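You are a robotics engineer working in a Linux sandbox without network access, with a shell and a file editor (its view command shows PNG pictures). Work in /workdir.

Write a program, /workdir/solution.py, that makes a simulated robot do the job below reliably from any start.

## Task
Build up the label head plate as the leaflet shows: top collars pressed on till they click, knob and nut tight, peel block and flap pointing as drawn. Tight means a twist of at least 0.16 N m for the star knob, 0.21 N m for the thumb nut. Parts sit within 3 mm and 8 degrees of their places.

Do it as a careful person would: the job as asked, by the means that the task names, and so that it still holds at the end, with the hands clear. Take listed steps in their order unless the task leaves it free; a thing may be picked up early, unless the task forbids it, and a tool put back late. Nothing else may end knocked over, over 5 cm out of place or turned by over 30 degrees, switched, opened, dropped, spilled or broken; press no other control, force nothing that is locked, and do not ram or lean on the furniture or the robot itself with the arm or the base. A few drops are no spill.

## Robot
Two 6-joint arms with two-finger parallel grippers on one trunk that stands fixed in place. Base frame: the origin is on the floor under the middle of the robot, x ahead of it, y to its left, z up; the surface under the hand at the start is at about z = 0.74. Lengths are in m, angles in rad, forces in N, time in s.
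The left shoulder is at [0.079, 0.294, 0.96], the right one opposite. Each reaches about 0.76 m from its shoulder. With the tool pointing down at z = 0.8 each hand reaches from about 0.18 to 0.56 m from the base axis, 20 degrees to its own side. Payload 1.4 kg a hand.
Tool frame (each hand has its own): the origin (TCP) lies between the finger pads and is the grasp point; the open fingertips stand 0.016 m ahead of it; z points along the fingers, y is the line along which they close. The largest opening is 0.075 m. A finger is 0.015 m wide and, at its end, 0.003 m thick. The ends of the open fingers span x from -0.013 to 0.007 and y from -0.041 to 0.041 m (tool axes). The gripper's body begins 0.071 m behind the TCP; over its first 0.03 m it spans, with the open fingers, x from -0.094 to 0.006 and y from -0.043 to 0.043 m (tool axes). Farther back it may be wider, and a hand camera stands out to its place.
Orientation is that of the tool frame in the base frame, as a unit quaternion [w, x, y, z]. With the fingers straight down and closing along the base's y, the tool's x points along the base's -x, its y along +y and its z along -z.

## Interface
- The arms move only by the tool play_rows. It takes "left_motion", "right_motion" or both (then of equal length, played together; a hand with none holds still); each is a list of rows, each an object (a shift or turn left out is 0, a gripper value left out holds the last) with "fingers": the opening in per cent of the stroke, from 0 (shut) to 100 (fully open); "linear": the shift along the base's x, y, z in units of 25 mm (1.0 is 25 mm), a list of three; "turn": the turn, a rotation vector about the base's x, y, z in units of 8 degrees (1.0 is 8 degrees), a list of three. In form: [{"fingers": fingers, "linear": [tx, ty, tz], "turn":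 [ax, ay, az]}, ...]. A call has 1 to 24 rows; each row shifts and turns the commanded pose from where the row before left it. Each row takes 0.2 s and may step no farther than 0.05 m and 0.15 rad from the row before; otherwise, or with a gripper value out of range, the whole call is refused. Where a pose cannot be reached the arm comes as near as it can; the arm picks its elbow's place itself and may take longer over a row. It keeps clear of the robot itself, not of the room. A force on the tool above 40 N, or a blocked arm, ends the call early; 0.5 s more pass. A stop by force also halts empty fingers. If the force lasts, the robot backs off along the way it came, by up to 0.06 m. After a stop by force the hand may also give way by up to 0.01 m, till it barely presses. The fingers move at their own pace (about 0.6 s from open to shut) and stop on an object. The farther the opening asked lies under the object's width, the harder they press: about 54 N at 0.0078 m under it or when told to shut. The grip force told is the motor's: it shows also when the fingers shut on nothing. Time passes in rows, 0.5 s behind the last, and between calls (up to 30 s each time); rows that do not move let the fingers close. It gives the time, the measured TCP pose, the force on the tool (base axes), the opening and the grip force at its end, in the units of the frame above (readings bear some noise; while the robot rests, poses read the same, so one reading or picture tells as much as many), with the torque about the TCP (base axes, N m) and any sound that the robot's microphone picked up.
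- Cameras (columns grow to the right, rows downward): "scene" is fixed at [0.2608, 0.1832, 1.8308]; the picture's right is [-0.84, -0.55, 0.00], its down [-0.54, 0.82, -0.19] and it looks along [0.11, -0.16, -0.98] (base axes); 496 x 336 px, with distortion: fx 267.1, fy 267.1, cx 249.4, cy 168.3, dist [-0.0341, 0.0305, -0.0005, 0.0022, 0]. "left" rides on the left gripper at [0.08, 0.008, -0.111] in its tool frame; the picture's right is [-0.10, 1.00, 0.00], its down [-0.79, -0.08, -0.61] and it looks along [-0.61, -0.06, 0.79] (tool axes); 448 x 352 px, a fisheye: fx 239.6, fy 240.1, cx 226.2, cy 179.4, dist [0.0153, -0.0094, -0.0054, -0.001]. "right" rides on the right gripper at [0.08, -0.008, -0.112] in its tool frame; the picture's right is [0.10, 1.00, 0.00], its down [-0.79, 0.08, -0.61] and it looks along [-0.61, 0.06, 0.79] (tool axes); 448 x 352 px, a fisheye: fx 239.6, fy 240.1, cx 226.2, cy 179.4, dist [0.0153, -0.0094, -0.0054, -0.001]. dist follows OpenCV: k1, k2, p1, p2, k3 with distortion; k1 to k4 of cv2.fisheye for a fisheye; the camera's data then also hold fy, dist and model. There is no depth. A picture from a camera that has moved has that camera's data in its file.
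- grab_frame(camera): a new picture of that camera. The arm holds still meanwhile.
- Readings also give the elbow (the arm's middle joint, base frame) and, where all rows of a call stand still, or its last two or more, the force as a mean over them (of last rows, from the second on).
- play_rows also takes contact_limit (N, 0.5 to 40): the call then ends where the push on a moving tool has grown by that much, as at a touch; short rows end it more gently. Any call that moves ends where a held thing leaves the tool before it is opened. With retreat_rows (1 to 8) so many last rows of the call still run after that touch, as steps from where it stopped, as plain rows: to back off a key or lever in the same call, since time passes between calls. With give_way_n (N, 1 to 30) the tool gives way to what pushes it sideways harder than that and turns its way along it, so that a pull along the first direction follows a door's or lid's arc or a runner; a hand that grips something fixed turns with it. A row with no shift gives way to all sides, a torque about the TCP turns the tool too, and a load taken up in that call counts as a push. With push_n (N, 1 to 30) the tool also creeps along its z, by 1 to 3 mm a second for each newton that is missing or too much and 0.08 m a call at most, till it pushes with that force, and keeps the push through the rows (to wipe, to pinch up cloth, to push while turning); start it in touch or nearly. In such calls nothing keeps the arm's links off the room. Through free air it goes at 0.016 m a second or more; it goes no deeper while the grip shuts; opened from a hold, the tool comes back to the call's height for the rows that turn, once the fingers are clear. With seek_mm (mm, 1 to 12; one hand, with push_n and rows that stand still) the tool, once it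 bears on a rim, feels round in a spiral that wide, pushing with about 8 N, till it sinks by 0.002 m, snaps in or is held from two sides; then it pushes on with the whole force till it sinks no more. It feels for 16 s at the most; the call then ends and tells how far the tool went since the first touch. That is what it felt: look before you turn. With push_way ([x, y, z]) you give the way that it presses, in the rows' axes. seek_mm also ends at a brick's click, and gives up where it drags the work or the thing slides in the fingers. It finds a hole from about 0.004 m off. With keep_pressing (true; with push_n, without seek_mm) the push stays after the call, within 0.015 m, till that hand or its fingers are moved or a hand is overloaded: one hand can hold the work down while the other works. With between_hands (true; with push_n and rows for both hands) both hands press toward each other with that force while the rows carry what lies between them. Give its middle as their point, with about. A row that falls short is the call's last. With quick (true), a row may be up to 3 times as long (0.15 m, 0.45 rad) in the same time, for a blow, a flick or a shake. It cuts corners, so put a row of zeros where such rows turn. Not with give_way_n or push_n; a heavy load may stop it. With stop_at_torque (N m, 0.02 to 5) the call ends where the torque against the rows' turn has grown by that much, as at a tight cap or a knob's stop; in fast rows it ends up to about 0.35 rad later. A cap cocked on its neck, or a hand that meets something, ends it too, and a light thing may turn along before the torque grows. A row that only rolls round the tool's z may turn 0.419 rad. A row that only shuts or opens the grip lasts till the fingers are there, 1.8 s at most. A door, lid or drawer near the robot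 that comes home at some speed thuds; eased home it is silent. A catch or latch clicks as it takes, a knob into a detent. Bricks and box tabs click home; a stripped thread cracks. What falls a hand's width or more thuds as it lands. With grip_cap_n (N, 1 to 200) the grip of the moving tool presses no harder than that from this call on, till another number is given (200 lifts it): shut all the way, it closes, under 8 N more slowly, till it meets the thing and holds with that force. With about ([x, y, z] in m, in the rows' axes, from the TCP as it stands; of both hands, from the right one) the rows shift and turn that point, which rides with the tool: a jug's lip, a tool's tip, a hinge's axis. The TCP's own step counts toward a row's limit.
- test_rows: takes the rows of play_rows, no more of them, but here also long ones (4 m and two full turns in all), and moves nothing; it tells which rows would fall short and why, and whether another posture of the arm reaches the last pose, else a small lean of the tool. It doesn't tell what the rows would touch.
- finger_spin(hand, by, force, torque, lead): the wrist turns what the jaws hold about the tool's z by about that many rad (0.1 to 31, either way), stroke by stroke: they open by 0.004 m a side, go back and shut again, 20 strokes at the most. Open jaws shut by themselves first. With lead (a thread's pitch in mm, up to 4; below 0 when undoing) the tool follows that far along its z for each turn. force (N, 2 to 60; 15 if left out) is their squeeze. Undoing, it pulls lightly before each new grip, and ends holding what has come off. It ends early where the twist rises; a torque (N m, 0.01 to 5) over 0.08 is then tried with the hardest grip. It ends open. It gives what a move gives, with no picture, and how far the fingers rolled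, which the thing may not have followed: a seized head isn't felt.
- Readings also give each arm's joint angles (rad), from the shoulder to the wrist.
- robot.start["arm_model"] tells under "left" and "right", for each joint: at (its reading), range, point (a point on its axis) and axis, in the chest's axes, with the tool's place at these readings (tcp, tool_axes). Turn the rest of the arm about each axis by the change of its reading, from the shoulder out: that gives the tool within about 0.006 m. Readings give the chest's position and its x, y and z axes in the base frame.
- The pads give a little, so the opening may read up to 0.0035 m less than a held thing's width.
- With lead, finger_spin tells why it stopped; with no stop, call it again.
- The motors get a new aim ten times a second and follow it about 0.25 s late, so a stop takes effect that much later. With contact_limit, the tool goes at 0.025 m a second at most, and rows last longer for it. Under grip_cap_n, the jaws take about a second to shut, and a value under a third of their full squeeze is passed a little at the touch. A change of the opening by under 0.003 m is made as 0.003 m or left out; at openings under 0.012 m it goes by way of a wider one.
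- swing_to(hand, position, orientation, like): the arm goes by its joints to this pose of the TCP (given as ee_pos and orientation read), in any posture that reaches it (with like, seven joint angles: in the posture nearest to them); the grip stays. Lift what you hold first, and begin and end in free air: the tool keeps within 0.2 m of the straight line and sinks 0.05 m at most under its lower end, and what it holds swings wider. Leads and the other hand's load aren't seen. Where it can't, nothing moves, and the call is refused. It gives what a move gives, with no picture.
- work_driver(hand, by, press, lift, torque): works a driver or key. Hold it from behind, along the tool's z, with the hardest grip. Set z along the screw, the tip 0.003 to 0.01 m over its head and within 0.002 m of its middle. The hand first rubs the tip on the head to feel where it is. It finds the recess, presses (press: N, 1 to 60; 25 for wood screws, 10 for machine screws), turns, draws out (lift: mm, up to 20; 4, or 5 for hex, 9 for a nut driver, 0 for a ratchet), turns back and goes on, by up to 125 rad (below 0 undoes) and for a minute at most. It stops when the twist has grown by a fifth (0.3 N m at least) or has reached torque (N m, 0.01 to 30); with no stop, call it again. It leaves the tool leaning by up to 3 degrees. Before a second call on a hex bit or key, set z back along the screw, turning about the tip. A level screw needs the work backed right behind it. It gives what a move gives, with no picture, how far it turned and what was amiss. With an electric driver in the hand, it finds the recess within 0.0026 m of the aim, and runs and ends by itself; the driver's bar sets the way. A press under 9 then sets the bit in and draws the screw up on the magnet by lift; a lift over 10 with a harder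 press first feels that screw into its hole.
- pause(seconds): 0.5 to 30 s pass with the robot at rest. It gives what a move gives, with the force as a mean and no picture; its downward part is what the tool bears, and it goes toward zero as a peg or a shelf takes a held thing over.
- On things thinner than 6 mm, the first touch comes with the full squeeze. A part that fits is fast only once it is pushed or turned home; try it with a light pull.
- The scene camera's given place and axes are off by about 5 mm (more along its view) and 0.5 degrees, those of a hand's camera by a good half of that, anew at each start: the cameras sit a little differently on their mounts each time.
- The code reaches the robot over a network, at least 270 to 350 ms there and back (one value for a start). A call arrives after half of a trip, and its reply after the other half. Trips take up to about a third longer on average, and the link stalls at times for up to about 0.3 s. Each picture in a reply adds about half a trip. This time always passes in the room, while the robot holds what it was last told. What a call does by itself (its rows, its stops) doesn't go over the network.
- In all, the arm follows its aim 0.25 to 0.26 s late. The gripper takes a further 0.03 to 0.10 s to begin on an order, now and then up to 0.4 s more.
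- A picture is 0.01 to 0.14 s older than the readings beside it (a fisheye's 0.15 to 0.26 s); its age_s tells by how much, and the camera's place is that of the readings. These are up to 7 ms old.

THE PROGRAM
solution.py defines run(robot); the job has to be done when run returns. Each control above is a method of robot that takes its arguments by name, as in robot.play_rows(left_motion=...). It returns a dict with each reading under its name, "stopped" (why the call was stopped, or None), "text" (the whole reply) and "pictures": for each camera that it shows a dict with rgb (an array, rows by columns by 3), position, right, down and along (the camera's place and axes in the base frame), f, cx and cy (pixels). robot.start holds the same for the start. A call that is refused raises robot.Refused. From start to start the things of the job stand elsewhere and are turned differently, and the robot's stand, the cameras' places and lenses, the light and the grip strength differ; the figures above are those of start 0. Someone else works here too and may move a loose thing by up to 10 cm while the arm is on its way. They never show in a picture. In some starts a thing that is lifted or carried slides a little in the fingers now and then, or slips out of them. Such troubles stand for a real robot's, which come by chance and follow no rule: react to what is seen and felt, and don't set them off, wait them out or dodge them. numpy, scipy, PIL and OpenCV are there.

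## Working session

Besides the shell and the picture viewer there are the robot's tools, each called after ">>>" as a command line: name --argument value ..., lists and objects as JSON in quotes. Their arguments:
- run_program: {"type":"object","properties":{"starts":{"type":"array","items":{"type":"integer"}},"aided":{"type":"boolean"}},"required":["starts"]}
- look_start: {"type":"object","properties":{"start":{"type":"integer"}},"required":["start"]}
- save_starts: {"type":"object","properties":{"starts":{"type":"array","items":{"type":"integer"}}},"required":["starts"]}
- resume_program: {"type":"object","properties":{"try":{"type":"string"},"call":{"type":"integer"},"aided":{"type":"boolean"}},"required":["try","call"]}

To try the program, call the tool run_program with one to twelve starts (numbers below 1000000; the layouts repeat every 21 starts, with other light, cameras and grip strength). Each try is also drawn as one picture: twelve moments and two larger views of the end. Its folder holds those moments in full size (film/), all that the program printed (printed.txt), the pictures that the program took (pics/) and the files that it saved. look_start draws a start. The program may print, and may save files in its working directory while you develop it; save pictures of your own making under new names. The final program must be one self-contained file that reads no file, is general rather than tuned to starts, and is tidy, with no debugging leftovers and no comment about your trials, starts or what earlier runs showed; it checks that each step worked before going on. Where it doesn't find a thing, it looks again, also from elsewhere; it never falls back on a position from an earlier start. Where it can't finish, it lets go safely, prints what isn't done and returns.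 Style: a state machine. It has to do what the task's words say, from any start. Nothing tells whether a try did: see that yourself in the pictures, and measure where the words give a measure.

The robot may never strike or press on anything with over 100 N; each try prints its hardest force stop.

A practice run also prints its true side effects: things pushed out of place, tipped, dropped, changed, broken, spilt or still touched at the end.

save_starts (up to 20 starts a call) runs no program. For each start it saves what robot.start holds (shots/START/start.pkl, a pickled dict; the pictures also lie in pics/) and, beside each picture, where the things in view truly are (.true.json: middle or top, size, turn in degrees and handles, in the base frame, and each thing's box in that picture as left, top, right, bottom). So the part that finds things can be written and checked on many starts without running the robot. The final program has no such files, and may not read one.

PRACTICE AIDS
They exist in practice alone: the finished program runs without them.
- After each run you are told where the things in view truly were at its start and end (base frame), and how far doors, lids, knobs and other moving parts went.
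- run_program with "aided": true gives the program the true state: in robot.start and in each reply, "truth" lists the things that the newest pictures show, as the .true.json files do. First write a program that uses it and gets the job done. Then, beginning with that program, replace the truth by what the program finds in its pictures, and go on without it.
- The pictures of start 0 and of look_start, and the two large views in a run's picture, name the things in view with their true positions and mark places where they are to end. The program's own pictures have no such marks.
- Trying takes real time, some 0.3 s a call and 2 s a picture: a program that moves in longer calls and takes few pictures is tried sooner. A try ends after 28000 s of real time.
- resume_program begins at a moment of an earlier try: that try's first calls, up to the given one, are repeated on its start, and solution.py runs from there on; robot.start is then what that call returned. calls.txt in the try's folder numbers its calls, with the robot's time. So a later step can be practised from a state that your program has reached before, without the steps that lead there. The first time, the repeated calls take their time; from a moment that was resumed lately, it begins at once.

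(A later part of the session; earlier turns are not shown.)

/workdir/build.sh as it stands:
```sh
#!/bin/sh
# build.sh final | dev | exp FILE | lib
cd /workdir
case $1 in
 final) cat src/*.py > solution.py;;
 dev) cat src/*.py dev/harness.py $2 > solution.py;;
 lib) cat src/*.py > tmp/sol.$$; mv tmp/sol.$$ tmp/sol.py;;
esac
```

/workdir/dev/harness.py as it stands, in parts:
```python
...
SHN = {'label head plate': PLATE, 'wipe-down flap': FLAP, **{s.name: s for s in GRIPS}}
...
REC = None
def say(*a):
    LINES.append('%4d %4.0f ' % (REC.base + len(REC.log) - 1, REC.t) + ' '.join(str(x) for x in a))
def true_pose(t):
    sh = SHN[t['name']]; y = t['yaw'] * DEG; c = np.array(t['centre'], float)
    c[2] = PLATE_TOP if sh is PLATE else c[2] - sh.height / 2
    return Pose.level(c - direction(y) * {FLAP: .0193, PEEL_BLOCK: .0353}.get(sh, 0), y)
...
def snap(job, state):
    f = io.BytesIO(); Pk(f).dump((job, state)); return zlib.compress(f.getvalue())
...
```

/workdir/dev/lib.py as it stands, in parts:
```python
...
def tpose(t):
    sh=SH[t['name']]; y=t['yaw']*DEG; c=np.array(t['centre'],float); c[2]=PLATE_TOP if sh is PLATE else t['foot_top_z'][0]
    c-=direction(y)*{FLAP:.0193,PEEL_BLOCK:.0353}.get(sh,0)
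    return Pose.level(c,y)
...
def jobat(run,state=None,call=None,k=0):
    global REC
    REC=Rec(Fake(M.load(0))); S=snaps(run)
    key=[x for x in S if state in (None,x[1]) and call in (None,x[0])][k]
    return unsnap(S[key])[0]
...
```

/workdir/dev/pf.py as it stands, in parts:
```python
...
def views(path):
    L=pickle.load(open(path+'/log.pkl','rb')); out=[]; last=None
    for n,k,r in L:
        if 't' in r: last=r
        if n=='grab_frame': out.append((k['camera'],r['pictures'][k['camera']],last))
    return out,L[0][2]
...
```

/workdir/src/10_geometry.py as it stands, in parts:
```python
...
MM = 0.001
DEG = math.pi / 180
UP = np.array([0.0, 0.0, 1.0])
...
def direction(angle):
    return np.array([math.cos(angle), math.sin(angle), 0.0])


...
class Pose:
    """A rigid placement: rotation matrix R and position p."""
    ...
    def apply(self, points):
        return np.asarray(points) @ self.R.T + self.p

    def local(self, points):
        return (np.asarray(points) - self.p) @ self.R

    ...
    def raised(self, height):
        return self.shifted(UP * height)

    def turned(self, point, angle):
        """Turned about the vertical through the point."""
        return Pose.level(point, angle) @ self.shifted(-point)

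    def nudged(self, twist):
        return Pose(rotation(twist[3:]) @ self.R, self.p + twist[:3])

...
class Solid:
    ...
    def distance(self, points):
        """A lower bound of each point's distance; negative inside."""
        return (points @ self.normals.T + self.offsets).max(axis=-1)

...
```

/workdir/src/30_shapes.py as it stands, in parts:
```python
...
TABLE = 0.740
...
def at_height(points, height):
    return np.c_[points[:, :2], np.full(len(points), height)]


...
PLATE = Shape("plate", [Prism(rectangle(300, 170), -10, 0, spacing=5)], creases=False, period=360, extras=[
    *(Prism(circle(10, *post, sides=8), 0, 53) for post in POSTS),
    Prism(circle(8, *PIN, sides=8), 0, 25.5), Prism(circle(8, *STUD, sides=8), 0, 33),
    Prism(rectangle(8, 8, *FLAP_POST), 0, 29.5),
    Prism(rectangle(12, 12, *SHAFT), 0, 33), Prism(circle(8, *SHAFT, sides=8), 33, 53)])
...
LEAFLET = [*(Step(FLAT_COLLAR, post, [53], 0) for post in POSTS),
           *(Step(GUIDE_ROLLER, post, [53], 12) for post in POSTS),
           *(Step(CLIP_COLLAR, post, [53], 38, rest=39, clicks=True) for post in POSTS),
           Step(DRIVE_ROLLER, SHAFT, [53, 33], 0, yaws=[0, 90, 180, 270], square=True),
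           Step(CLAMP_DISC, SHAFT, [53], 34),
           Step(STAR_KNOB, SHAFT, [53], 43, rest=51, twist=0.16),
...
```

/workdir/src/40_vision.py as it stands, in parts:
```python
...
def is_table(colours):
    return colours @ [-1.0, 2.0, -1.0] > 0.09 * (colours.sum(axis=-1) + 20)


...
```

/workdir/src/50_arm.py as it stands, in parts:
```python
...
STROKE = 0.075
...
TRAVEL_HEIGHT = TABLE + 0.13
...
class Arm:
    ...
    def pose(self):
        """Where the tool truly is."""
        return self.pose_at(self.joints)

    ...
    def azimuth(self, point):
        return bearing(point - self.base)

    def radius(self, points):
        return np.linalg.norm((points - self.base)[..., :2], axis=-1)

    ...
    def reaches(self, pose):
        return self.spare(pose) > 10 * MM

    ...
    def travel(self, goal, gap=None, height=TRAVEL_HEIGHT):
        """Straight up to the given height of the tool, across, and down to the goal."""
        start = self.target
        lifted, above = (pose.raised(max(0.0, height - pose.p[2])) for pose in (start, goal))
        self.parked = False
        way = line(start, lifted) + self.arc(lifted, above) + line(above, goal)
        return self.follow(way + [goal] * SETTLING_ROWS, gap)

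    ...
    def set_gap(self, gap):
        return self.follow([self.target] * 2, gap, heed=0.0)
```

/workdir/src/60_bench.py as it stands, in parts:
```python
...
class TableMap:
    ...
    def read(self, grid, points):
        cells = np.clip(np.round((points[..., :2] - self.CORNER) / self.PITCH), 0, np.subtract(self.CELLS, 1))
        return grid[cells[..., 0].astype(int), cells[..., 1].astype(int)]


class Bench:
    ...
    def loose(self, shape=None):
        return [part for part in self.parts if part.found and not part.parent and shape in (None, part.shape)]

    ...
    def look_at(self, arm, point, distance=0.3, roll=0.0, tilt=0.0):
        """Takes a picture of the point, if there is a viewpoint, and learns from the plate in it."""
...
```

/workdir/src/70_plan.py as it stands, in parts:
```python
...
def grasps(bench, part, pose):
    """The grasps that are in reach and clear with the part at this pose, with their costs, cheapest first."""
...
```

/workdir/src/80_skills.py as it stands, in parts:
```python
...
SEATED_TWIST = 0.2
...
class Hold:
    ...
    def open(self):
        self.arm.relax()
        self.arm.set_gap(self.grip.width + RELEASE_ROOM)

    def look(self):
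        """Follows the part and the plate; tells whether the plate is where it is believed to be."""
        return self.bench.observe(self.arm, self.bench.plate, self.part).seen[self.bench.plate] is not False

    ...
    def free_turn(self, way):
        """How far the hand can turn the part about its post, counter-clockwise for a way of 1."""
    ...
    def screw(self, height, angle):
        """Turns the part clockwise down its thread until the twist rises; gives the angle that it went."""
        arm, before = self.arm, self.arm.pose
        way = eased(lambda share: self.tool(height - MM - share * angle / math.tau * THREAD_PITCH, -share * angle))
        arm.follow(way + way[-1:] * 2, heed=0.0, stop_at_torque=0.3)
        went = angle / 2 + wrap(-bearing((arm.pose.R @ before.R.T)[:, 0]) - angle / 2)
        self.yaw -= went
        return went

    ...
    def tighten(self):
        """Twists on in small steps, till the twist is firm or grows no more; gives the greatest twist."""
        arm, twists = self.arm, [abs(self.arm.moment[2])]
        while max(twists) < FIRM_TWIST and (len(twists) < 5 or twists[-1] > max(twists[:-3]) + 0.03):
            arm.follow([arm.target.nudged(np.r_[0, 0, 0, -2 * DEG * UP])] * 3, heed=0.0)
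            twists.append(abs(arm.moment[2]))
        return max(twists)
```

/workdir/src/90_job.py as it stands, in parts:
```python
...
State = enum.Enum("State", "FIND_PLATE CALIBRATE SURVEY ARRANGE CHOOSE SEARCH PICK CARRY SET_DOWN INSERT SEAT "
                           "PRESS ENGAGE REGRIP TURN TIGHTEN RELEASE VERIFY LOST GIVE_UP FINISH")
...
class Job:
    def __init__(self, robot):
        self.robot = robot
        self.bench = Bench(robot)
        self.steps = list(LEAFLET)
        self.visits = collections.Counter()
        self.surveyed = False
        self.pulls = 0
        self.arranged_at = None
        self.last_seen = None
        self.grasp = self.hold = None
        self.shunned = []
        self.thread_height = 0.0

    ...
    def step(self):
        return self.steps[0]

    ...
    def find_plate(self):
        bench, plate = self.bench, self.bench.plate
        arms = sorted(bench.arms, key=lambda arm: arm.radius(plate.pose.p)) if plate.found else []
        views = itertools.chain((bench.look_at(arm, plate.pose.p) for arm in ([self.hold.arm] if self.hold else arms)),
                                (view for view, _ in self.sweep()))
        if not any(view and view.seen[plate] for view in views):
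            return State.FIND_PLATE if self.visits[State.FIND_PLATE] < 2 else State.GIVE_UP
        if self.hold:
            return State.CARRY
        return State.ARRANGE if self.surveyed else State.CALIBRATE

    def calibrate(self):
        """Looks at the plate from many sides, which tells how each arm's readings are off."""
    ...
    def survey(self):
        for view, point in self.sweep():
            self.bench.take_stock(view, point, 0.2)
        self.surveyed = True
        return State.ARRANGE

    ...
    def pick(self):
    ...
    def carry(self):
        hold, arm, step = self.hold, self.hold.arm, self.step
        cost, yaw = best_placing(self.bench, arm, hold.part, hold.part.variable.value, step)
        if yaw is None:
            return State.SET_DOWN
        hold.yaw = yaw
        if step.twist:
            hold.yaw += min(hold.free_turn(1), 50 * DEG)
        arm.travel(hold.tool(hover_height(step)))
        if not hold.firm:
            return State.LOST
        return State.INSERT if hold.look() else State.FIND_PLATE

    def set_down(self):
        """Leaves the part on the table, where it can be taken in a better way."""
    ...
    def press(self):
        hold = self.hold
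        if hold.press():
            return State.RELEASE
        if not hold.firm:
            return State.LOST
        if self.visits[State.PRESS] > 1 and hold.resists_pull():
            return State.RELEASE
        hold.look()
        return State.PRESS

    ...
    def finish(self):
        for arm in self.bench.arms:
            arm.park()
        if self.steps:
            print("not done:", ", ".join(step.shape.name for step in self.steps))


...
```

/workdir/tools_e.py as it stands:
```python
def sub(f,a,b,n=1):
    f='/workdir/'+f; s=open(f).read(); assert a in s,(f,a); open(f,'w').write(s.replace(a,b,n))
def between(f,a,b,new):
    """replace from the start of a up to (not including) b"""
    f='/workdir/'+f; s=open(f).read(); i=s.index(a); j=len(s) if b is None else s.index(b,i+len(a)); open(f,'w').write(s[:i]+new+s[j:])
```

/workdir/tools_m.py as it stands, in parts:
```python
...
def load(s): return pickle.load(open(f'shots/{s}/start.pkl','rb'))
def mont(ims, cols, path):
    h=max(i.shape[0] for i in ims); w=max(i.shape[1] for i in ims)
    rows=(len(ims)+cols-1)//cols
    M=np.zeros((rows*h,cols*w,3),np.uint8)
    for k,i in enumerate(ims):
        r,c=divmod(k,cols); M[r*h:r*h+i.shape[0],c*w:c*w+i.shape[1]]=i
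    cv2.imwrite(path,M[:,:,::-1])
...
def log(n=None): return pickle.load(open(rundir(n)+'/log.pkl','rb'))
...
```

```bash
cd /workdir && grep -B7 -A5 STOPPED runs/027_start4/trace.txt | cut -c1-190; echo; grep -B5 -A5 STOPPED runs/027_start8/trace.txt | cut -c1-190; grep -h "tighten\b\|tighten " runs/027_start[18]/trace.txt | cut -c1-150; grep -h "drag" runs/027_start*/trace.txt; python - <<'E'
exec(open('dev/lib.py').read())
L=M.log('27_4')
for i in (547,565,681): print(i,len(L[i][1]['right_motion']),L[i][2]['stopped'], L[i-1][2]['right_moment'], L[i][2]['right_moment'])
print(L[101][2]['text'][-900:])
E
```

```text
  88  213   stock flar flar flar guer guer guer clar clar clar drer clsc stob peck thut flap
  90  219   see l plate N n0 q0.00 s0.0 err[2.8 5.7 0.4] yaw0.7 lean0/0
  90  219   stock flar flar flar guer guer guer clar clar clar drer clsc stob peck thut flap
  90  219   cpu 33
  90  219 ARRANGE flat collar 1 
  95  234   see r plate T n94(112) q1.00 s1.2 err[2.8 5.7 0.4] yaw0.7 lean0/0
 100  243   see r plate T n50(70) q0.98 s1.7 err[9.3 3.  0.3] yaw-0.1 lean0/0
 101  247   STOPPED stopped in row 9 (right hand): the arm was blocked; the commanded pose is now the measured one
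 103  247   see r plate T n50(70) q1.00 s1.0 err[1.5 2.2 0.3] yaw-0.3 lean0/0
 104  253   STOPPED stopped in row 18 (right hand): the arm was blocked; the commanded pose is now the measured one
 106  253   see r plate T n60(79) q0.98 s0.6 err[ 2.7  2.8 -0. ] yaw-0.2 lean0/0
 108  258   drag right [ -4. -44.  15.] [29.   7.8  0. ] [ 388.8 -165.3  755.4] -168 -> [ 412.7 -157.2  755. ] -172
 108  258 FIND_PLATE flat collar 2 
 111  262   see r plate T n103(132) q1.00 s0.5 err[3.  3.6 0. ] yaw-0.2 lean0/0
 111  262 ARRANGE flat collar 2 

 151  348   see r plate T n90(127) q0.99 s2.4 err[-4.5 -0.6 -0. ] yaw0.4 lean0/0
 151  348 ARRANGE flat collar 4 
 153  352   see r plate T n100(146) q0.99 s1.0 err[-4.4 -0.8  0.1] yaw0.3 lean0/0
 157  361   see r plate T n62(106) q1.00 s1.4 err[-1.7 -1.2  0.2] yaw0.5 lean0/0
 159  365   see r plate T n63(103) q1.00 s1.9 err[-3.   0.6  0.2] yaw0.7 lean0/0
 160  368   STOPPED stopped in row 8 (right hand): the arm was blocked; the commanded pose is now the measured one
 162  368   see r plate T n59(105) q0.98 s0.8 err[-6.  -0.9 -0.2] yaw0.5 lean0/0
 164  373   drag right [-78. -42.  30.] [52. 30.  0.] [319.5 -39.6 755. ] 65 -> [354.  -21.9 754.8] 78
 164  373 FIND_PLATE flat collar 5 
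 167  377   see r plate T n101(146) q1.00 s0.9 err[-5.3  0.1 -0.1] yaw0.5 lean0/0
 167  377 ARRANGE flat collar 5 
 521 1162   tighten 0.06 at[ 1.3 -0.  49.2] lean0.2 yaw-7.1 gap35.5 F[-1.3 -1.1 -0.3] M0.05
 607 1423   tighten 0.64 at[ 2.1  0.5 43.7] lean0.4 yaw-6.1 gap34.3 F[-1.7 -2.2  0.6] M0.64
 652 1398   tighten 0.11 at[-0.5 -0.9 47.2] lean0.2 yaw-6.7 gap35.7 F[-1.  -1.9 -0.4] M0.06
 718 1589   tighten 0.68 at[-1.3 -1.3 43.8] lean0.6 yaw-0.3 gap34.5 F[-1.5 -4.4 -0.7] M0.68
 893 2046   tighten 0.6 at[-2.7 -0.1 17.1] lean0.6 yaw-5.1 gap26.4 F[-6.1 -6.6 -0.6] M0.60
 100  244   drag left [ -4. -44.  15.] [-180.    0.    0.] [530.   30.1 755.3] -94 -> [354.   31.5 754.5] -85
 121  290   drag right [-22.  46.  30.] [ -7.8 -29.    0. ] [360.6  35.9 754.6] -84 -> [359.   13.6 755. ] -85
 103  248   drag left [ -4. -44.  15.] [-180.    0.    0.] [541.9  22.5 755.2] -98 -> [368.9  26.7 755.1] -89
 126  298   drag right [-22.  46.  30.] [-29.   -7.8   0. ] [375.8  31.4 755.1] -88 -> [349.2  26.8 755.1] -87
 108  258   drag right [ -4. -44.  15.] [29.   7.8  0. ] [ 388.8 -165.3  755.4] -168 -> [ 412.7 -157.2  755. ] -172
 100  243   drag right [-22.  46.  30.] [-240.    0.    0.] [544.9 -30.  755.2] 86 -> [310.9 -45.5 755.1] 60
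 123  292   drag left [-78. -42.  30.] [115.9  31.1   0. ] [320.9 -46.3 755.1] 59 -> [401.6 -26.5 755.1] 86
 148  344   drag right [-22.  46.  30.] [-90.   0.   0.] [396.3 -29.  755.3] 86 -> [311.  -37.6 754.9] 66
 164  373   drag right [-78. -42.  30.] [52. 30.  0.] [319.5 -39.6 755. ] 65 -> [354.  -21.9 754.8] 78
 184  416   drag left [-22.  46.  30.] [-42.4 -42.4   0. ] [354.7 -20.9 754.9] 77 -> [312.1 -55.  754.9] 81
 204  461   drag right [-78. -42.  30.] [21.2 21.2  0. ] [316.1 -51.6 755. ] 81 -> [333.  -38.8 755.3] 88
547 24 stopped in row 6 (right hand): the torque grew by the amount asked; the commanded pose is now the measured one [-0.02, 0.0, -0.04] [0.05, -0.01, -0.01]
565 24 stopped in row 4 (right hand): the torque grew by the amount asked; the commanded pose is now the measured one [0.13, -0.09, 0.0] [0.13, 0.03, 0.02]
681 16 stopped in row 10 (right hand): the torque grew by the amount asked; the commanded pose is now the measured one [0.16, -0.14, 0.12] [-0.04, -0.09, -0.07]
856, -0.012]
left_ft_force: [-0.4, -0.5, 0.5]
left_mean force: [-0.3, -0.91, -0.75]
left_moment: [0.03, 0.01, 0.01]
left_finger_gap: 0.075
left_grasp_force: 0.1
left_joint angles: [-1.117, 0.208, 0.0, 1.728, 1.274, 1.585, -0.031]
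left_elbow: [0.0931, 0.3669, 1.218]
right_ee_pos: [0.3885, -0.1211, 0.7795]
right_orientation: [-0.031, -0.269, 0.962, -0.027]
right_ft_force: [-0.2, 0.5, 1.1]
right_mean force: [-10.48, -3.04, 1.23]
right_moment: [-0.09, 0.32, -0.03]
right_finger_gap: 0.0076
right_grasp_force: 60.1
right_joint angles: [0.518, 0.831, 0.0, 1.487, 0.897, 1.607, -0.026]
right_elbow: [0.247, -0.194, 1.138]
right joints allow a turn about the tool's z of: [2.094, -2.094]
chest position: [0.0001, -0.0001, 0.9599]
chest axes: [[1.0, 0.0, 0.0], [0.0, 1.0, 0.0], [0.0, 0.0, 1.0]]
stops so far: 1
stopped in row 9 (right hand): the arm was blocked; the commanded pose is now the measured one
```

View /workdir/runs/027_start4/film.png

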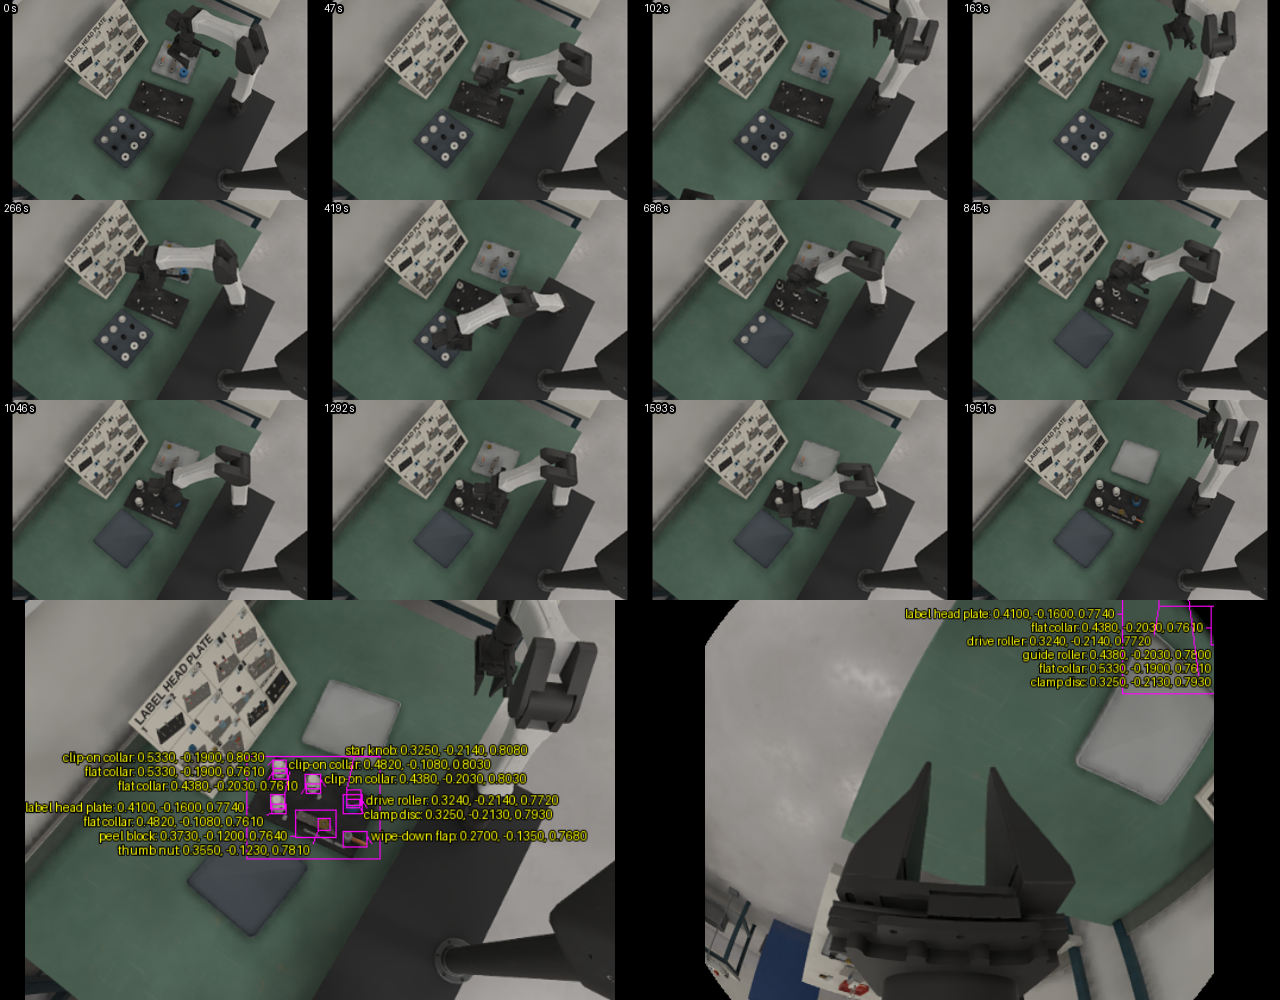

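```bash
cd /workdir && python - <<'E'
exec(open('dev/lib.py').read())
g=lambda c:(c@[-1,2,-1.])/(c.sum(-1)+20)
ims=[]
for run,c in [('27_0',503),('27_8',925),('27_4',521),('27_1',669)]:
    L=M.log(run)
    while L[c][0]!='grab_frame': c-=1
    rgb=list(L[c][2]['pictures'].values())[0]['rgb']; G=g(cv2.blur(rgb.astype(np.float32),(5,5)))
    print(run,np.histogram(G,np.arange(-.06,.26,.02))[0]//100, np.median(G[G>.06]))
    ims.append(cv2.applyColorMap(np.uint8(np.clip((G+.02)/.22,0,1)*255),cv2.COLORMAP_JET)[...,::-1])
M.mont(ims,2,'tmp/a.png')
for d in sorted(glob.glob('runs/023*'))+sorted(glob.glob('runs/027*')):
    L=pickle.load(open(d+'/log.pkl','rb')); out=[]
    for side in('left','right'):
        P=[x[2]['pictures'][side]['rgb'] for x in L if x[0]=='grab_frame' and side in x[2]['pictures']][:12]
        G=np.concatenate([g(cv2.blur(p.astype(np.float32),(5,5)))[::3,::3].ravel() for p in P])
        out.append('%s table %.3f p5 %.3f neutral %.3f'%(side,np.median(G[G>.06]),np.percentile(G[G>.06],5),np.median(G[G<.06])))
    print(d,*out)
E
```

```text
27_0 [  0  12 690 239  54  20  30  87 433   3   0   0   0   0   0] 0.10880947104221582
27_8 [  2   4 641 344 113  36  73 142 157  47   1   0   0   0   0] 0.0996482691517632
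27_4 [  1   5 411 433 136  48  64 103 255  96  10   0   0   0   0] 0.11166631500400116
27_1 [  1   2   8 814 116  26  33  35 159 370   1   0   0   0   0] 0.12310824991551267
runs/023_start105 left table 0.109 p5 0.072 neutral -0.002 right table 0.116 p5 0.088 neutral 0.003
runs/023_start106 left table 0.113 p5 0.082 neutral -0.000 right table 0.102 p5 0.082 neutral -0.013
runs/023_start107 left table 0.115 p5 0.076 neutral 0.001 right table 0.117 p5 0.080 neutral 0.008
runs/023_start108 left table 0.124 p5 0.087 neutral 0.005 right table 0.128 p5 0.074 neutral 0.017
runs/023_start109 left table 0.126 p5 0.071 neutral 0.009 right table 0.118 p5 0.074 neutral 0.006
runs/023_start110 left table 0.124 p5 0.087 neutral 0.010 right table 0.125 p5 0.076 neutral 0.015
runs/023_start111 left table 0.115 p5 0.081 neutral 0.003 right table 0.107 p5 0.079 neutral -0.006
runs/023_start112 left table 0.098 p5 0.074 neutral -0.016 right table 0.104 p5 0.081 neutral -0.012
runs/023_start113 left table 0.101 p5 0.073 neutral -0.012 right table 0.100 p5 0.073 neutral -0.010
runs/023_start114 left table 0.114 p5 0.083 neutral 0.001 right table 0.115 p5 0.085 neutral 0.003
runs/023_start115 left table 0.109 p5 0.076 neutral -0.003 right table 0.102 p5 0.070 neutral -0.010
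runs/023_start116 left table 0.113 p5 0.075 neutral -0.003 right table 0.112 p5 0.077 neutral -0.003
runs/027_start0 left table 0.116 p5 0.085 neutral 0.007 right table 0.101 p5 0.072 neutral -0.006
runs/027_start1 left table 0.117 p5 0.075 neutral 0.009 right table 0.115 p5 0.081 neutral 0.014
runs/027_start4 left table 0.120 p5 0.077 neutral 0.011 right table 0.107 p5 0.072 neutral 0.000
runs/027_start8 left table 0.119 p5 0.074 neutral 0.013 right table 0.105 p5 0.073 neutral 0.002
```

View /workdir/tmp/a.png

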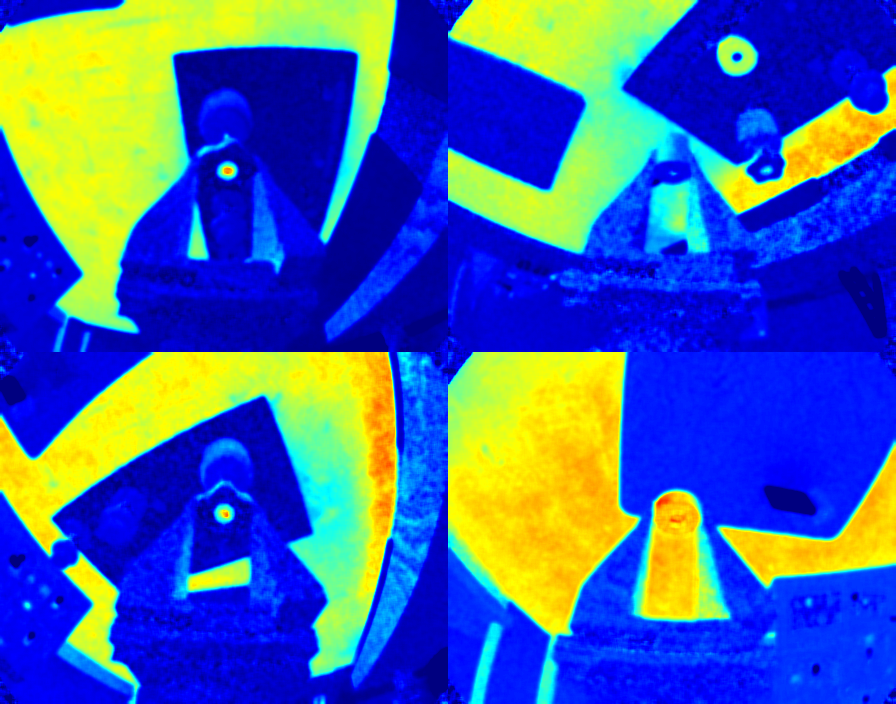

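```bash
cd /workdir && python - <<'E'
from tools_e import *
sub('src/40_vision.py','''    return colours @ [-1.0, 2.0, -1.0] > 0.09 * (colours.sum(axis=-1) + 20)''',
'''    return (colours @ [-1.0, 2.0, -1.0] > 0.055 * (colours.sum(axis=-1) + 20)) & (colours[..., 1] > colours[..., 0])''')
sub('src/90_job.py','''        return State.INSERT if hold.look() else State.FIND_PLATE

    def set_down''','''        trusted, self.plate_trusted = self.plate_trusted, False
        return State.INSERT if hold.look() or trusted else State.FIND_PLATE

    def set_down''')
sub('src/90_job.py','''        if self.hold:
            return State.CARRY
''','''        if self.hold:
            self.plate_trusted = True
            return State.CARRY
''')
sub('src/90_job.py','self.surveyed = False','self.surveyed = self.plate_trusted = False')
sub('src/90_job.py','''            return State.RELEASE
        return State.REGRIP

    def release''','''            return State.RELEASE
        return State.TURN if twist < SEATED_TWIST and self.hold.free_turn(-1) > 45 * DEG else State.REGRIP

    def release''')
sub('src/80_skills.py','''            twists.append(abs(arm.moment[2]))
''','''            twists.append(abs(arm.moment[2]))
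            self.yaw -= 2 * DEG
''')
sub('src/80_skills.py','stop_at_torque=0.3)','stop_at_torque=0.35)')
E
python - <<'E'
exec(open('/workdir/dev/lib.py').read())
j=jobat('27_0','CARRY'); a=j.bench.arms[0]; print(np.degrees(a.chain.limits)); print(np.degrees(a.chain.zero)); print(a.chain.links, a.chain.wrist_in_tool)
E
cat dev/t_parts.py | head -40
```

```text
[[-148.  173.]
 [ -88.  118.]
 [   2.  175.]
 [ -88.   88.]
 [   2.  178.]
 [-118.  118.]]
[-27.29   5.06  96.26  77.93  90.66 -26.92]
[0.02+0.26j 0.25+0.01j 0.  -0.07j] [-0.04 -0.   -0.17]
exec(open('dev/lib.py').read())
rows=[]
for s in map(int,sys.argv[1:]):
    L=M.log('23_%d'%s); st=L[0][2]; TT=[(SH[t['name']],tpose(t)) for t in st['truth'] if t['name'] in SH]; T=TT[0][1]
    B=Belief(); arms={h:Arm(Fake(st),h,B) for h in('left','right')}; plate=Thing(PLATE,B); plate.put(T,spread(1,.5,.1,.5))
    idx=[i for i,(n,k,r) in enumerate(L) if n=='grab_frame' and not(i+1<len(L) and L[i+1][0]=='grab_frame')]
    cal=set()
    for i in idx*2:
        a=arms[L[i][1]['camera']]; a.gap=.075; v=setview(a,L[i][2])
        if a not in cal:
            o=Overhead(v,PLATE_TOP,4*MM,.6,PLATE_CONTRAST); sc,p=o.guesses(PLATE,PLATE_TOP,.5,.1,2)[0]
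            if abs(wrap(p.yaw-T.yaw))>90*DEG: p=p@Pose.level([0,0,0],math.pi)
            f=fit_near(v,PLATE,a.camera.inverse()@p,in_camera_axes(v,spread(8,10,3,3)))
            if f.quality>.88 and f.share>.6: f.fuse_into(plate); cal.add(a)
        else:
            f=fit_thing(v,plate)
            if f.quality>.85: f.fuse_into(plate)
    for i in idx:
        a=arms[L[i][1]['camera']]; v=setview(a,L[i][2]); f=fit_thing(v,plate)
        if f.quality>.85: f.fuse_into(plate)
        t0=time.time(); o=Overhead(v,TRAY_FLOOR+10*MM,1.25*MM,.36)
        for sh in list(SH.values())[1:]:
            vis=[p for x,p in TT if x is sh and np.linalg.norm((p.p-a.camera.p)[:2])<.25 and v.shows(a.camera.local(p.apply(sh.corners))).mean()>.9]
            hit=set()
            for rank,(sc,p) in enumerate(o.guesses(sh,TRAY_FLOOR,.06,.26,8)):
                f=fit_near(v,sh,a.camera.inverse()@p,in_camera_axes(v,spread(2,2,0,5)))
                if f.quality==0: continue
                w=a.camera@f.pose; d,x,tp=min(((np.linalg.norm((w.apply(sh.middle)-q.apply(x.middle))[:2]),x,q) for x,q in TT[1:]),key=lambda z:z[0])
                ok=d<.012 and x is sh and abs(wrap(w.yaw-tp.yaw,sh.period or 1e-9))<15*DEG
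                if ok: hit.add(id(tp))
                rows.append(dict(s=s,i=i,shape=sh.name,rank=rank,score=sc,q=f.quality,share=f.share,col=f.colour,ok=ok,on=x.name if d<.02 else '-',d=d,p=w.p,dist=np.linalg.norm((w.p-a.camera.p)[:2])))
            for p in vis:
                if id(p) not in hit: print('miss',s,i,sh.name,'%.2f'%np.linalg.norm((p.p-a.camera.p)[:2]))
    print(s,'%.1f s per view'%(time.time()-t0),len(cal)); sys.stdout.flush()
pickle.dump(rows,open('tmp/rows%s.pkl'%sys.argv[1],'wb'))
```

```bash
cd /workdir && cat > dev/e_drop.py <<'E'
def main(r):
    job = Job(r); b = job.bench
    job.find_plate(); job.calibrate(); job.survey()
    rng = np.random.default_rng(int(abs(b.plate.pose.p[0]) * 1e5))
    def things(): return r.grab_frame(camera='scene')['truth']
    for k in [3, 6, 11, 13, 14, 12, 9, 0, 10, 4, 7, 5]:
        job.steps = [LEAFLET[k]]; job.hold = None; job.visits.clear()
        for _ in range(3):
            opts = [x for p in b.loose(job.step.shape) for x in grasps(b, p, p.pose)[:1]]
            if not opts: break
            job.grasp = min(opts, key=lambda x: x[0])[1]
            if job.pick() is State.CARRY: break
        if not job.hold: continue
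        h = job.hold; arm = h.arm; before = things()
        goal = b.plate.pose.apply(job.step.place); start = arm.pose
        tilted = rng.random() < 0.4
        for _ in range(50):
            p = start.p + (goal - start.p) * rng.uniform(0.15, 0.95); p[2] = TRAVEL_HEIGHT
            t = Pose(start.R, p).turned(p, arm.azimuth(p) - arm.azimuth(start.p))
            if tilted: t = t.nudged(np.r_[0, 0, 0, direction(rng.uniform(0, 6.3)) * rng.uniform(25, 55) * DEG])
            if arm.reaches(t): break
        else: t = start.raised(TRAVEL_HEIGHT - start.p[2])
        arm.travel(t); at = arm.pose.p
        arm.set_gap(STROKE); r.pause(seconds=1.5)
        h.part.found, h.part.parent, job.hold = False, None, None
        after = things(); mine = [x for x in after if SHN.get(x['name']) is job.step.shape]
        old = [np.array(x['centre']) for x in before if x['name'] == mine[0]['name']] if mine else []
        new = [x for x in mine if all(np.linalg.norm(x['centre'] - o) > .01 for o in old)]
        if not new: say('DROP', job.step.shape.name, tilted, 'gone'); print(LINES[-1]); continue
        x = new[0]; c = np.array(x['centre']); c0 = true_pose([x for x in after if 'plate' in x['name']][0])
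        say('DROP', job.step.shape.name, tilted, 'from', at * 1e3, 'to', c * 1e3, 'tilt', x['tilt'], 'foot', x['foot_top_z'][0], 'overplate', bool(PLATE.prisms[0].distance(at_height(c0.local(at[None]), -MM))[0] < 0))
        aim = c * [1, 1, 0] + UP * TABLE + np.r_[rng.normal(0, .02, 2), 0]; arm = min(b.arms, key=lambda a: a.radius(aim)); views = []
        for d, roll, tilt in [(0.22, 0, 0), (0.22, 65, 0), (0.22, -65, 0), (0.2, 0, -25)]:
            v = b.look_at(arm, aim, d, roll * DEG, tilt * DEG)
            if v: views.append((len(REC.log) - 1, v.joints))
        job.dropped = (k, x, b.arms.index(arm), views, aim, tilted); SNAPS[(len(REC.log) - 1, 'DROP')] = snap(job, State.SEARCH)
    job.steps = []; job.finish()
E
./build.sh dev dev/e_drop.py; python -c "import solution"
```

```text
(no output)
```

>>> run_program --starts '[2,5,9,10,11,13]' --aided true

```text
start 2: the program ran to its end; ended at 1056 s after 476 calls; force stops 0; side effects: none; picture: runs/028_start2/film.png
truly, at the start (base frame, m): label head plate middle [0.424, -0.135, 0.774], turned -139.0 degrees; flat collar middle [0.456, 0.263, 0.75], turned -107.0 degrees; guide roller middle [0.522, 0.243, 0.757], turned -107.0 degrees; flat collar middle [0.438, 0.199, 0.75], turned -107.0 degrees; guide roller middle [0.503, 0.18, 0.757], turned -107.0 degrees; flat collar middle [0.419, 0.136, 0.75], turned -107.0 degrees; guide roller middle [0.484, 0.117, 0.757], turned -107.0 degrees; drive roller middle [0.453, -0.375, 0.761], turned -114.0 degrees; clamp disc middle [0.427, -0.436, 0.748], turned -114.0 degrees; peel block middle [0.501, -0.435, 0.753], turned -114.0 degrees; wipe-down flap middle [0.565, -0.453, 0.757], turned -114.0 degrees; clip-on collar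 middle [0.587, 0.224, 0.753], turned -17.0 degrees; clip-on collar middle [0.568, 0.161, 0.753], turned -17.0 degrees; clip-on collar middle [0.549, 0.097, 0.753], turned -17.0 degrees; star knob middle [0.402, -0.492, 0.753], turned -24.0 degrees; thumb nut middle [0.521, -0.549, 0.752], turned -24.0 degrees
truly, at the end (base frame, m): label head plate middle [0.424, -0.135, 0.774], turned -139.0 degrees; flat collar middle [0.478, 0.169, 0.75], turned -119.0 degrees; guide roller middle [0.53, 0.245, 0.757], turned -100.0 degrees; flat collar middle [0.438, 0.199, 0.75], turned -107.0 degrees; guide roller middle [0.618, -0.067, 0.753], turned -123.0 degrees; flat collar middle [0.419, 0.136, 0.75], turned -107.0 degrees; guide roller middle [0.483, 0.115, 0.757], turned -107.0 degrees; drive roller middle [0.196, -0.496, 0.762], turned -128.0 degrees; clamp disc middle [0.469, -0.405, 0.748], turned -120.0 degrees; peel block middle [0.397, -0.314, 0.752], turned -124.0 degrees; wipe-down flap middle [0.359, -0.219, 0.762], turned -99.0 degrees; clip-on collar middle [0.518, -0.044, 0.764], turned -45.0 degrees; clip-on collar middle [0.515, 0.202, 0.753], turned -22.0 degrees; clip-on collar middle [0.549, 0.097, 0.753], turned -17.0 degrees; star knob middle [0.554, -0.325, 0.749], turned -147.0 degrees; thumb nut middle [0.457, -0.443, 0.752], turned 152.0 degrees
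calls 477 pics 245 t 1056.1 real 616

start 5: the program ran to its end; ended at 882 s after 415 calls; force stops 0; side effects: none; picture: runs/028_start5/film.png
truly, at the start (base frame, m): label head plate middle [0.52, -0.035, 0.774], turned -82.0 degrees; flat collar middle [0.472, 0.381, 0.75], turned -118.0 degrees; guide roller middle [0.532, 0.349, 0.757], turned -118.0 degrees; flat collar middle [0.441, 0.322, 0.75], turned -118.0 degrees; guide roller middle [0.501, 0.291, 0.757], turned -118.0 degrees; flat collar middle [0.41, 0.264, 0.75], turned -118.0 degrees; guide roller middle [0.47, 0.232, 0.757], turned -118.0 degrees; drive roller middle [0.437, -0.291, 0.761], turned -83.0 degrees; clamp disc middle [0.444, -0.357, 0.748], turned -83.0 degrees; peel block middle [0.509, -0.319, 0.753], turned -83.0 degrees; wipe-down flap middle [0.573, -0.302, 0.757], turned -83.0 degrees; clip-on collar middle [0.592, 0.317, 0.753], turned -28.0 degrees; clip-on collar middle [0.561, 0.259, 0.753], turned -28.0 degrees; clip-on collar middle [0.53, 0.2, 0.753], turned -28.0 degrees; star knob middle [0.452, -0.419, 0.753], turned 7.0 degrees; thumb nut middle [0.583, -0.407, 0.752], turned 7.0 degrees
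truly, at the end (base frame, m): label head plate middle [0.52, -0.035, 0.774], turned -82.0 degrees; flat collar middle [0.531, 0.279, 0.762], turned 40.0 degrees; guide roller middle [0.933, 0.261, 0.752], turned 173.0 degrees; flat collar middle [0.441, 0.322, 0.75], turned -118.0 degrees; guide roller middle [0.525, 0.17, 0.755], turned 58.0 degrees; flat collar middle [0.41, 0.264, 0.75], turned -118.0 degrees; guide roller middle [0.47, 0.232, 0.757], turned -118.0 degrees; drive roller middle [0.476, -0.29, 0.766], turned -170.0 degrees; clamp disc middle [0.444, -0.357, 0.748], turned -83.0 degrees; peel block middle [0.411, -0.215, 0.752], turned -12.0 degrees; wipe-down flap middle [0.511, -0.227, 0.753], turned -119.0 degrees; clip-on collar middle [0.592, 0.317, 0.753], turned -28.0 degrees; clip-on collar middle [0.562, 0.26, 0.753], turned -21.0 degrees; clip-on collar middle [0.505, 0.245, 0.758], turned 31.0 degrees; star knob middle [0.537, -0.281, 0.753], turned 175.0 degrees; thumb nut middle [0.577, -0.374, 0.758], turned 155.0 degrees
calls 416 pics 212 t 881.8 real 561

start 9: the program ran to its end; ended at 928 s after 413 calls; force stops 0; side effects: none; picture: runs/028_start9/film.png
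truly, at the start (base frame, m): label head plate middle [0.573, 0.031, 0.774], turned -11.0 degrees; flat collar middle [0.502, 0.375, 0.75], turned -101.0 degrees; guide roller middle [0.568, 0.361, 0.757], turned -101.0 degrees; flat collar middle [0.489, 0.31, 0.75], turned -101.0 degrees; guide roller middle [0.555, 0.296, 0.757], turned -101.0 degrees; flat collar middle [0.475, 0.245, 0.75], turned -101.0 degrees; guide roller middle [0.542, 0.232, 0.757], turned -101.0 degrees; drive roller middle [0.44, -0.281, 0.761], turned -57.0 degrees; clamp disc middle [0.476, -0.337, 0.748], turned -57.0 degrees; peel block middle [0.517, -0.275, 0.753], turned -57.0 degrees; wipe-down flap middle [0.568, -0.231, 0.757], turned -57.0 degrees; clip-on collar middle [0.635, 0.348, 0.753], turned -11.0 degrees; clip-on collar middle [0.622, 0.283, 0.753], turned -11.0 degrees; clip-on collar middle [0.609, 0.218, 0.753], turned -11.0 degrees; star knob middle [0.509, -0.389, 0.753], turned 33.0 degrees; thumb nut middle [0.623, -0.321, 0.752], turned 33.0 degrees
truly, at the end (base frame, m): label head plate middle [0.573, 0.031, 0.774], turned -11.0 degrees; flat collar middle [0.474, 0.143, 0.767], turned -147.0 degrees; guide roller middle [0.508, 0.095, 0.768], turned -133.0 degrees; flat collar middle [0.489, 0.31, 0.75], turned -101.0 degrees; guide roller middle [0.466, 0.151, 0.751], turned 79.0 degrees; flat collar middle [0.475, 0.245, 0.75], turned -101.0 degrees; guide roller middle [0.538, 0.233, 0.757], turned -102.0 degrees; drive roller middle [0.47, -0.236, 0.766], turned -49.0 degrees; clamp disc middle [0.476, -0.337, 0.748], turned -57.0 degrees; peel block middle [0.524, -0.231, 0.757], turned -52.0 degrees; wipe-down flap middle [0.704, -0.088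, 0.756], turned -61.0 degrees; clip-on collar middle [0.5, 0.015, 0.773], turned -44.0 degrees; clip-on collar middle [0.54, 0.147, 0.749], turned 11.0 degrees; clip-on collar middle [0.609, 0.218, 0.753], turned -11.0 degrees; star knob middle [0.586, -0.293, 0.753], turned -126.0 degrees; thumb nut middle [0.636, -0.23, 0.748], turned 57.0 degrees
calls 414 pics 204 t 927.7 real 531

start 10: the program ran to its end; ended at 956 s after 462 calls; force stops 0; side effects: none; picture: runs/028_start10/film.png
truly, at the start (base frame, m): label head plate middle [0.334, -0.187, 0.774], turned -15.0 degrees; flat collar middle [0.408, 0.176, 0.75], turned -76.0 degrees; guide roller middle [0.474, 0.193, 0.757], turned -76.0 degrees; flat collar middle [0.424, 0.112, 0.75], turned -76.0 degrees; guide roller middle [0.49, 0.129, 0.757], turned -76.0 degrees; flat collar middle [0.441, 0.048, 0.75], turned -76.0 degrees; guide roller middle [0.507, 0.065, 0.757], turned -76.0 degrees; drive roller middle [0.356, -0.431, 0.761], turned -101.0 degrees; clamp disc middle [0.343, -0.496, 0.748], turned -101.0 degrees; peel block middle [0.416, -0.479, 0.753], turned -101.0 degrees; wipe-down flap middle [0.482, -0.483, 0.757], turned -101.0 degrees; clip-on collar middle [0.54, 0.21, 0.753], turned 14.0 degrees; clip-on collar middle [0.556, 0.146, 0.753], turned 14.0 degrees; clip-on collar middle [0.573, 0.082, 0.753], turned 14.0 degrees; star knob middle [0.331, -0.556, 0.753], turned -11.0 degrees; thumb nut middle [0.46, -0.586, 0.752], turned -11.0 degrees
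truly, at the end (base frame, m): label head plate middle [0.334, -0.187, 0.774], turned -15.0 degrees; flat collar middle [0.298, -0.004, 0.755], turned -110.0 degrees; guide roller middle [0.364, 0.049, 0.752], turned -76.0 degrees; flat collar middle [0.425, 0.112, 0.75], turned -76.0 degrees; guide roller middle [0.358, -0.074, 0.752], turned 132.0 degrees; flat collar middle [0.441, 0.048, 0.75], turned -76.0 degrees; guide roller middle [0.473, 0.033, 0.757], turned -83.0 degrees; drive roller middle [0.456, -0.37, 0.762], turned 134.0 degrees; clamp disc middle [0.343, -0.496, 0.748], turned -101.0 degrees; peel block middle [0.35, -0.327, 0.752], turned -37.0 degrees; wipe-down flap middle [0.433, -0.427, 0.751], turned -14.0 degrees; clip-on collar middle [0.274, -0.029, 0.749], turned -142.0 degrees; clip-on collar middle [0.536, 0.069, 0.758], turned -121.0 degrees; clip-on collar middle [0.574, 0.083, 0.753], turned 14.0 degrees; star knob middle [0.389, -0.403, 0.754], turned 5.0 degrees; thumb nut middle [0.424, -0.207, 0.767], turned 93.0 degrees
calls 463 pics 247 t 956.2 real 588

start 11: the program ran to its end; ended at 907 s after 411 calls; force stops 0; side effects: none; picture: runs/028_start11/film.png
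truly, at the start (base frame, m): label head plate middle [0.447, -0.141, 0.774], turned -174.0 degrees; flat collar middle [0.513, 0.254, 0.75], turned -117.0 degrees; guide roller middle [0.574, 0.223, 0.757], turned -117.0 degrees; flat collar middle [0.484, 0.195, 0.75], turned -117.0 degrees; guide roller middle [0.545, 0.164, 0.757], turned -117.0 degrees; flat collar middle [0.454, 0.136, 0.75], turned -117.0 degrees; guide roller middle [0.515, 0.105, 0.757], turned -117.0 degrees; drive roller middle [0.446, -0.405, 0.761], turned -84.0 degrees; clamp disc middle [0.453, -0.471, 0.748], turned -84.0 degrees; peel block middle [0.517, -0.433, 0.753], turned -84.0 degrees; wipe-down flap middle [0.582, -0.416, 0.757], turned -84.0 degrees; clip-on collar middle [0.635, 0.193, 0.753], turned -27.0 degrees; clip-on collar middle [0.605, 0.134, 0.753], turned -27.0 degrees; clip-on collar middle [0.576, 0.075, 0.753], turned -27.0 degrees; star knob middle [0.46, -0.532, 0.753], turned 6.0 degrees; thumb nut middle [0.592, -0.521, 0.752], turned 6.0 degrees
truly, at the end (base frame, m): label head plate middle [0.447, -0.141, 0.774], turned -174.0 degrees; flat collar middle [0.513, 0.254, 0.75], turned -117.0 degrees; guide roller middle [0.484, -0.083, 0.767], turned -77.0 degrees; flat collar middle [0.494, 0.149, 0.75], turned 146.0 degrees; guide roller middle [0.538, 0.011, 0.753], turned -144.0 degrees; flat collar middle [0.451, 0.137, 0.75], turned -111.0 degrees; guide roller middle [0.515, 0.105, 0.757], turned -117.0 degrees; drive roller middle [0.391, -0.313, 0.757], turned -70.0 degrees; clamp disc middle [0.453, -0.471, 0.748], turned -84.0 degrees; peel block middle [0.477, -0.143, 0.767], turned -27.0 degrees; wipe-down flap middle [0.404, -0.178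, 0.768], turned -42.0 degrees; clip-on collar middle [0.635, 0.193, 0.753], turned -27.0 degrees; clip-on collar middle [0.605, 0.136, 0.753], turned -32.0 degrees; clip-on collar middle [0.576, 0.075, 0.753], turned -27.0 degrees; star knob middle [0.445, -0.347, 0.757], turned 44.0 degrees; thumb nut middle [0.423, -0.169, 0.763], turned 49.0 degrees
calls 412 pics 211 t 906.5 real 546

start 13: the program ran to its end; ended at 939 s after 434 calls; force stops 0; side effects: none; picture: runs/028_start13/film.png
truly, at the start (base frame, m): label head plate middle [0.613, -0.034, 0.774], turned 9.0 degrees; flat collar middle [0.436, 0.267, 0.75], turned -59.0 degrees; guide roller middle [0.494, 0.303, 0.757], turned -59.0 degrees; flat collar middle [0.47, 0.211, 0.75], turned -59.0 degrees; guide roller middle [0.528, 0.246, 0.757], turned -59.0 degrees; flat collar middle [0.504, 0.154, 0.75], turned -59.0 degrees; guide roller middle [0.562, 0.19, 0.757], turned -59.0 degrees; drive roller middle [0.467, -0.331, 0.761], turned -52.0 degrees; clamp disc middle [0.508, -0.383, 0.748], turned -52.0 degrees; peel block middle [0.543, -0.317, 0.753], turned -52.0 degrees; wipe-down flap middle [0.589, -0.269, 0.757], turned -52.0 degrees; clip-on collar middle [0.552, 0.338, 0.753], turned 31.0 degrees; clip-on collar middle [0.586, 0.281, 0.753], turned 31.0 degrees; clip-on collar middle [0.621, 0.225, 0.753], turned 31.0 degrees; star knob middle [0.546, -0.432, 0.753], turned 38.0 degrees; thumb nut middle [0.652, -0.354, 0.752], turned 38.0 degrees
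truly, at the end (base frame, m): label head plate middle [0.613, -0.034, 0.774], turned 9.0 degrees; flat collar middle [0.441, 0.217, 0.757], turned -60.0 degrees; guide roller middle [0.567, 0.061, 0.751], turned 134.0 degrees; flat collar middle [0.47, 0.211, 0.75], turned -59.0 degrees; guide roller middle [0.544, 0.015, 0.768], turned -82.0 degrees; flat collar middle [0.504, 0.154, 0.75], turned -59.0 degrees; guide roller middle [0.562, 0.19, 0.757], turned -59.0 degrees; drive roller middle [0.523, -0.327, 0.761], turned -54.0 degrees; clamp disc middle [0.508, -0.383, 0.748], turned -52.0 degrees; peel block middle [0.574, -0.219, 0.759], turned -46.0 degrees; wipe-down flap middle [0.715, -0.14, 0.747], turned -47.0 degrees; clip-on collar middle [0.527, 0.184, 0.759], turned 9.0 degrees; clip-on collar middle [0.579, 0.225, 0.753], turned 25.0 degrees; clip-on collar middle [0.621, 0.225, 0.753], turned 31.0 degrees; star knob middle [0.611, -0.32, 0.753], turned -21.0 degrees; thumb nut middle [0.631, -0.407, 0.757], turned -101.0 degrees
calls 435 pics 223 t 938.5 real 559
```

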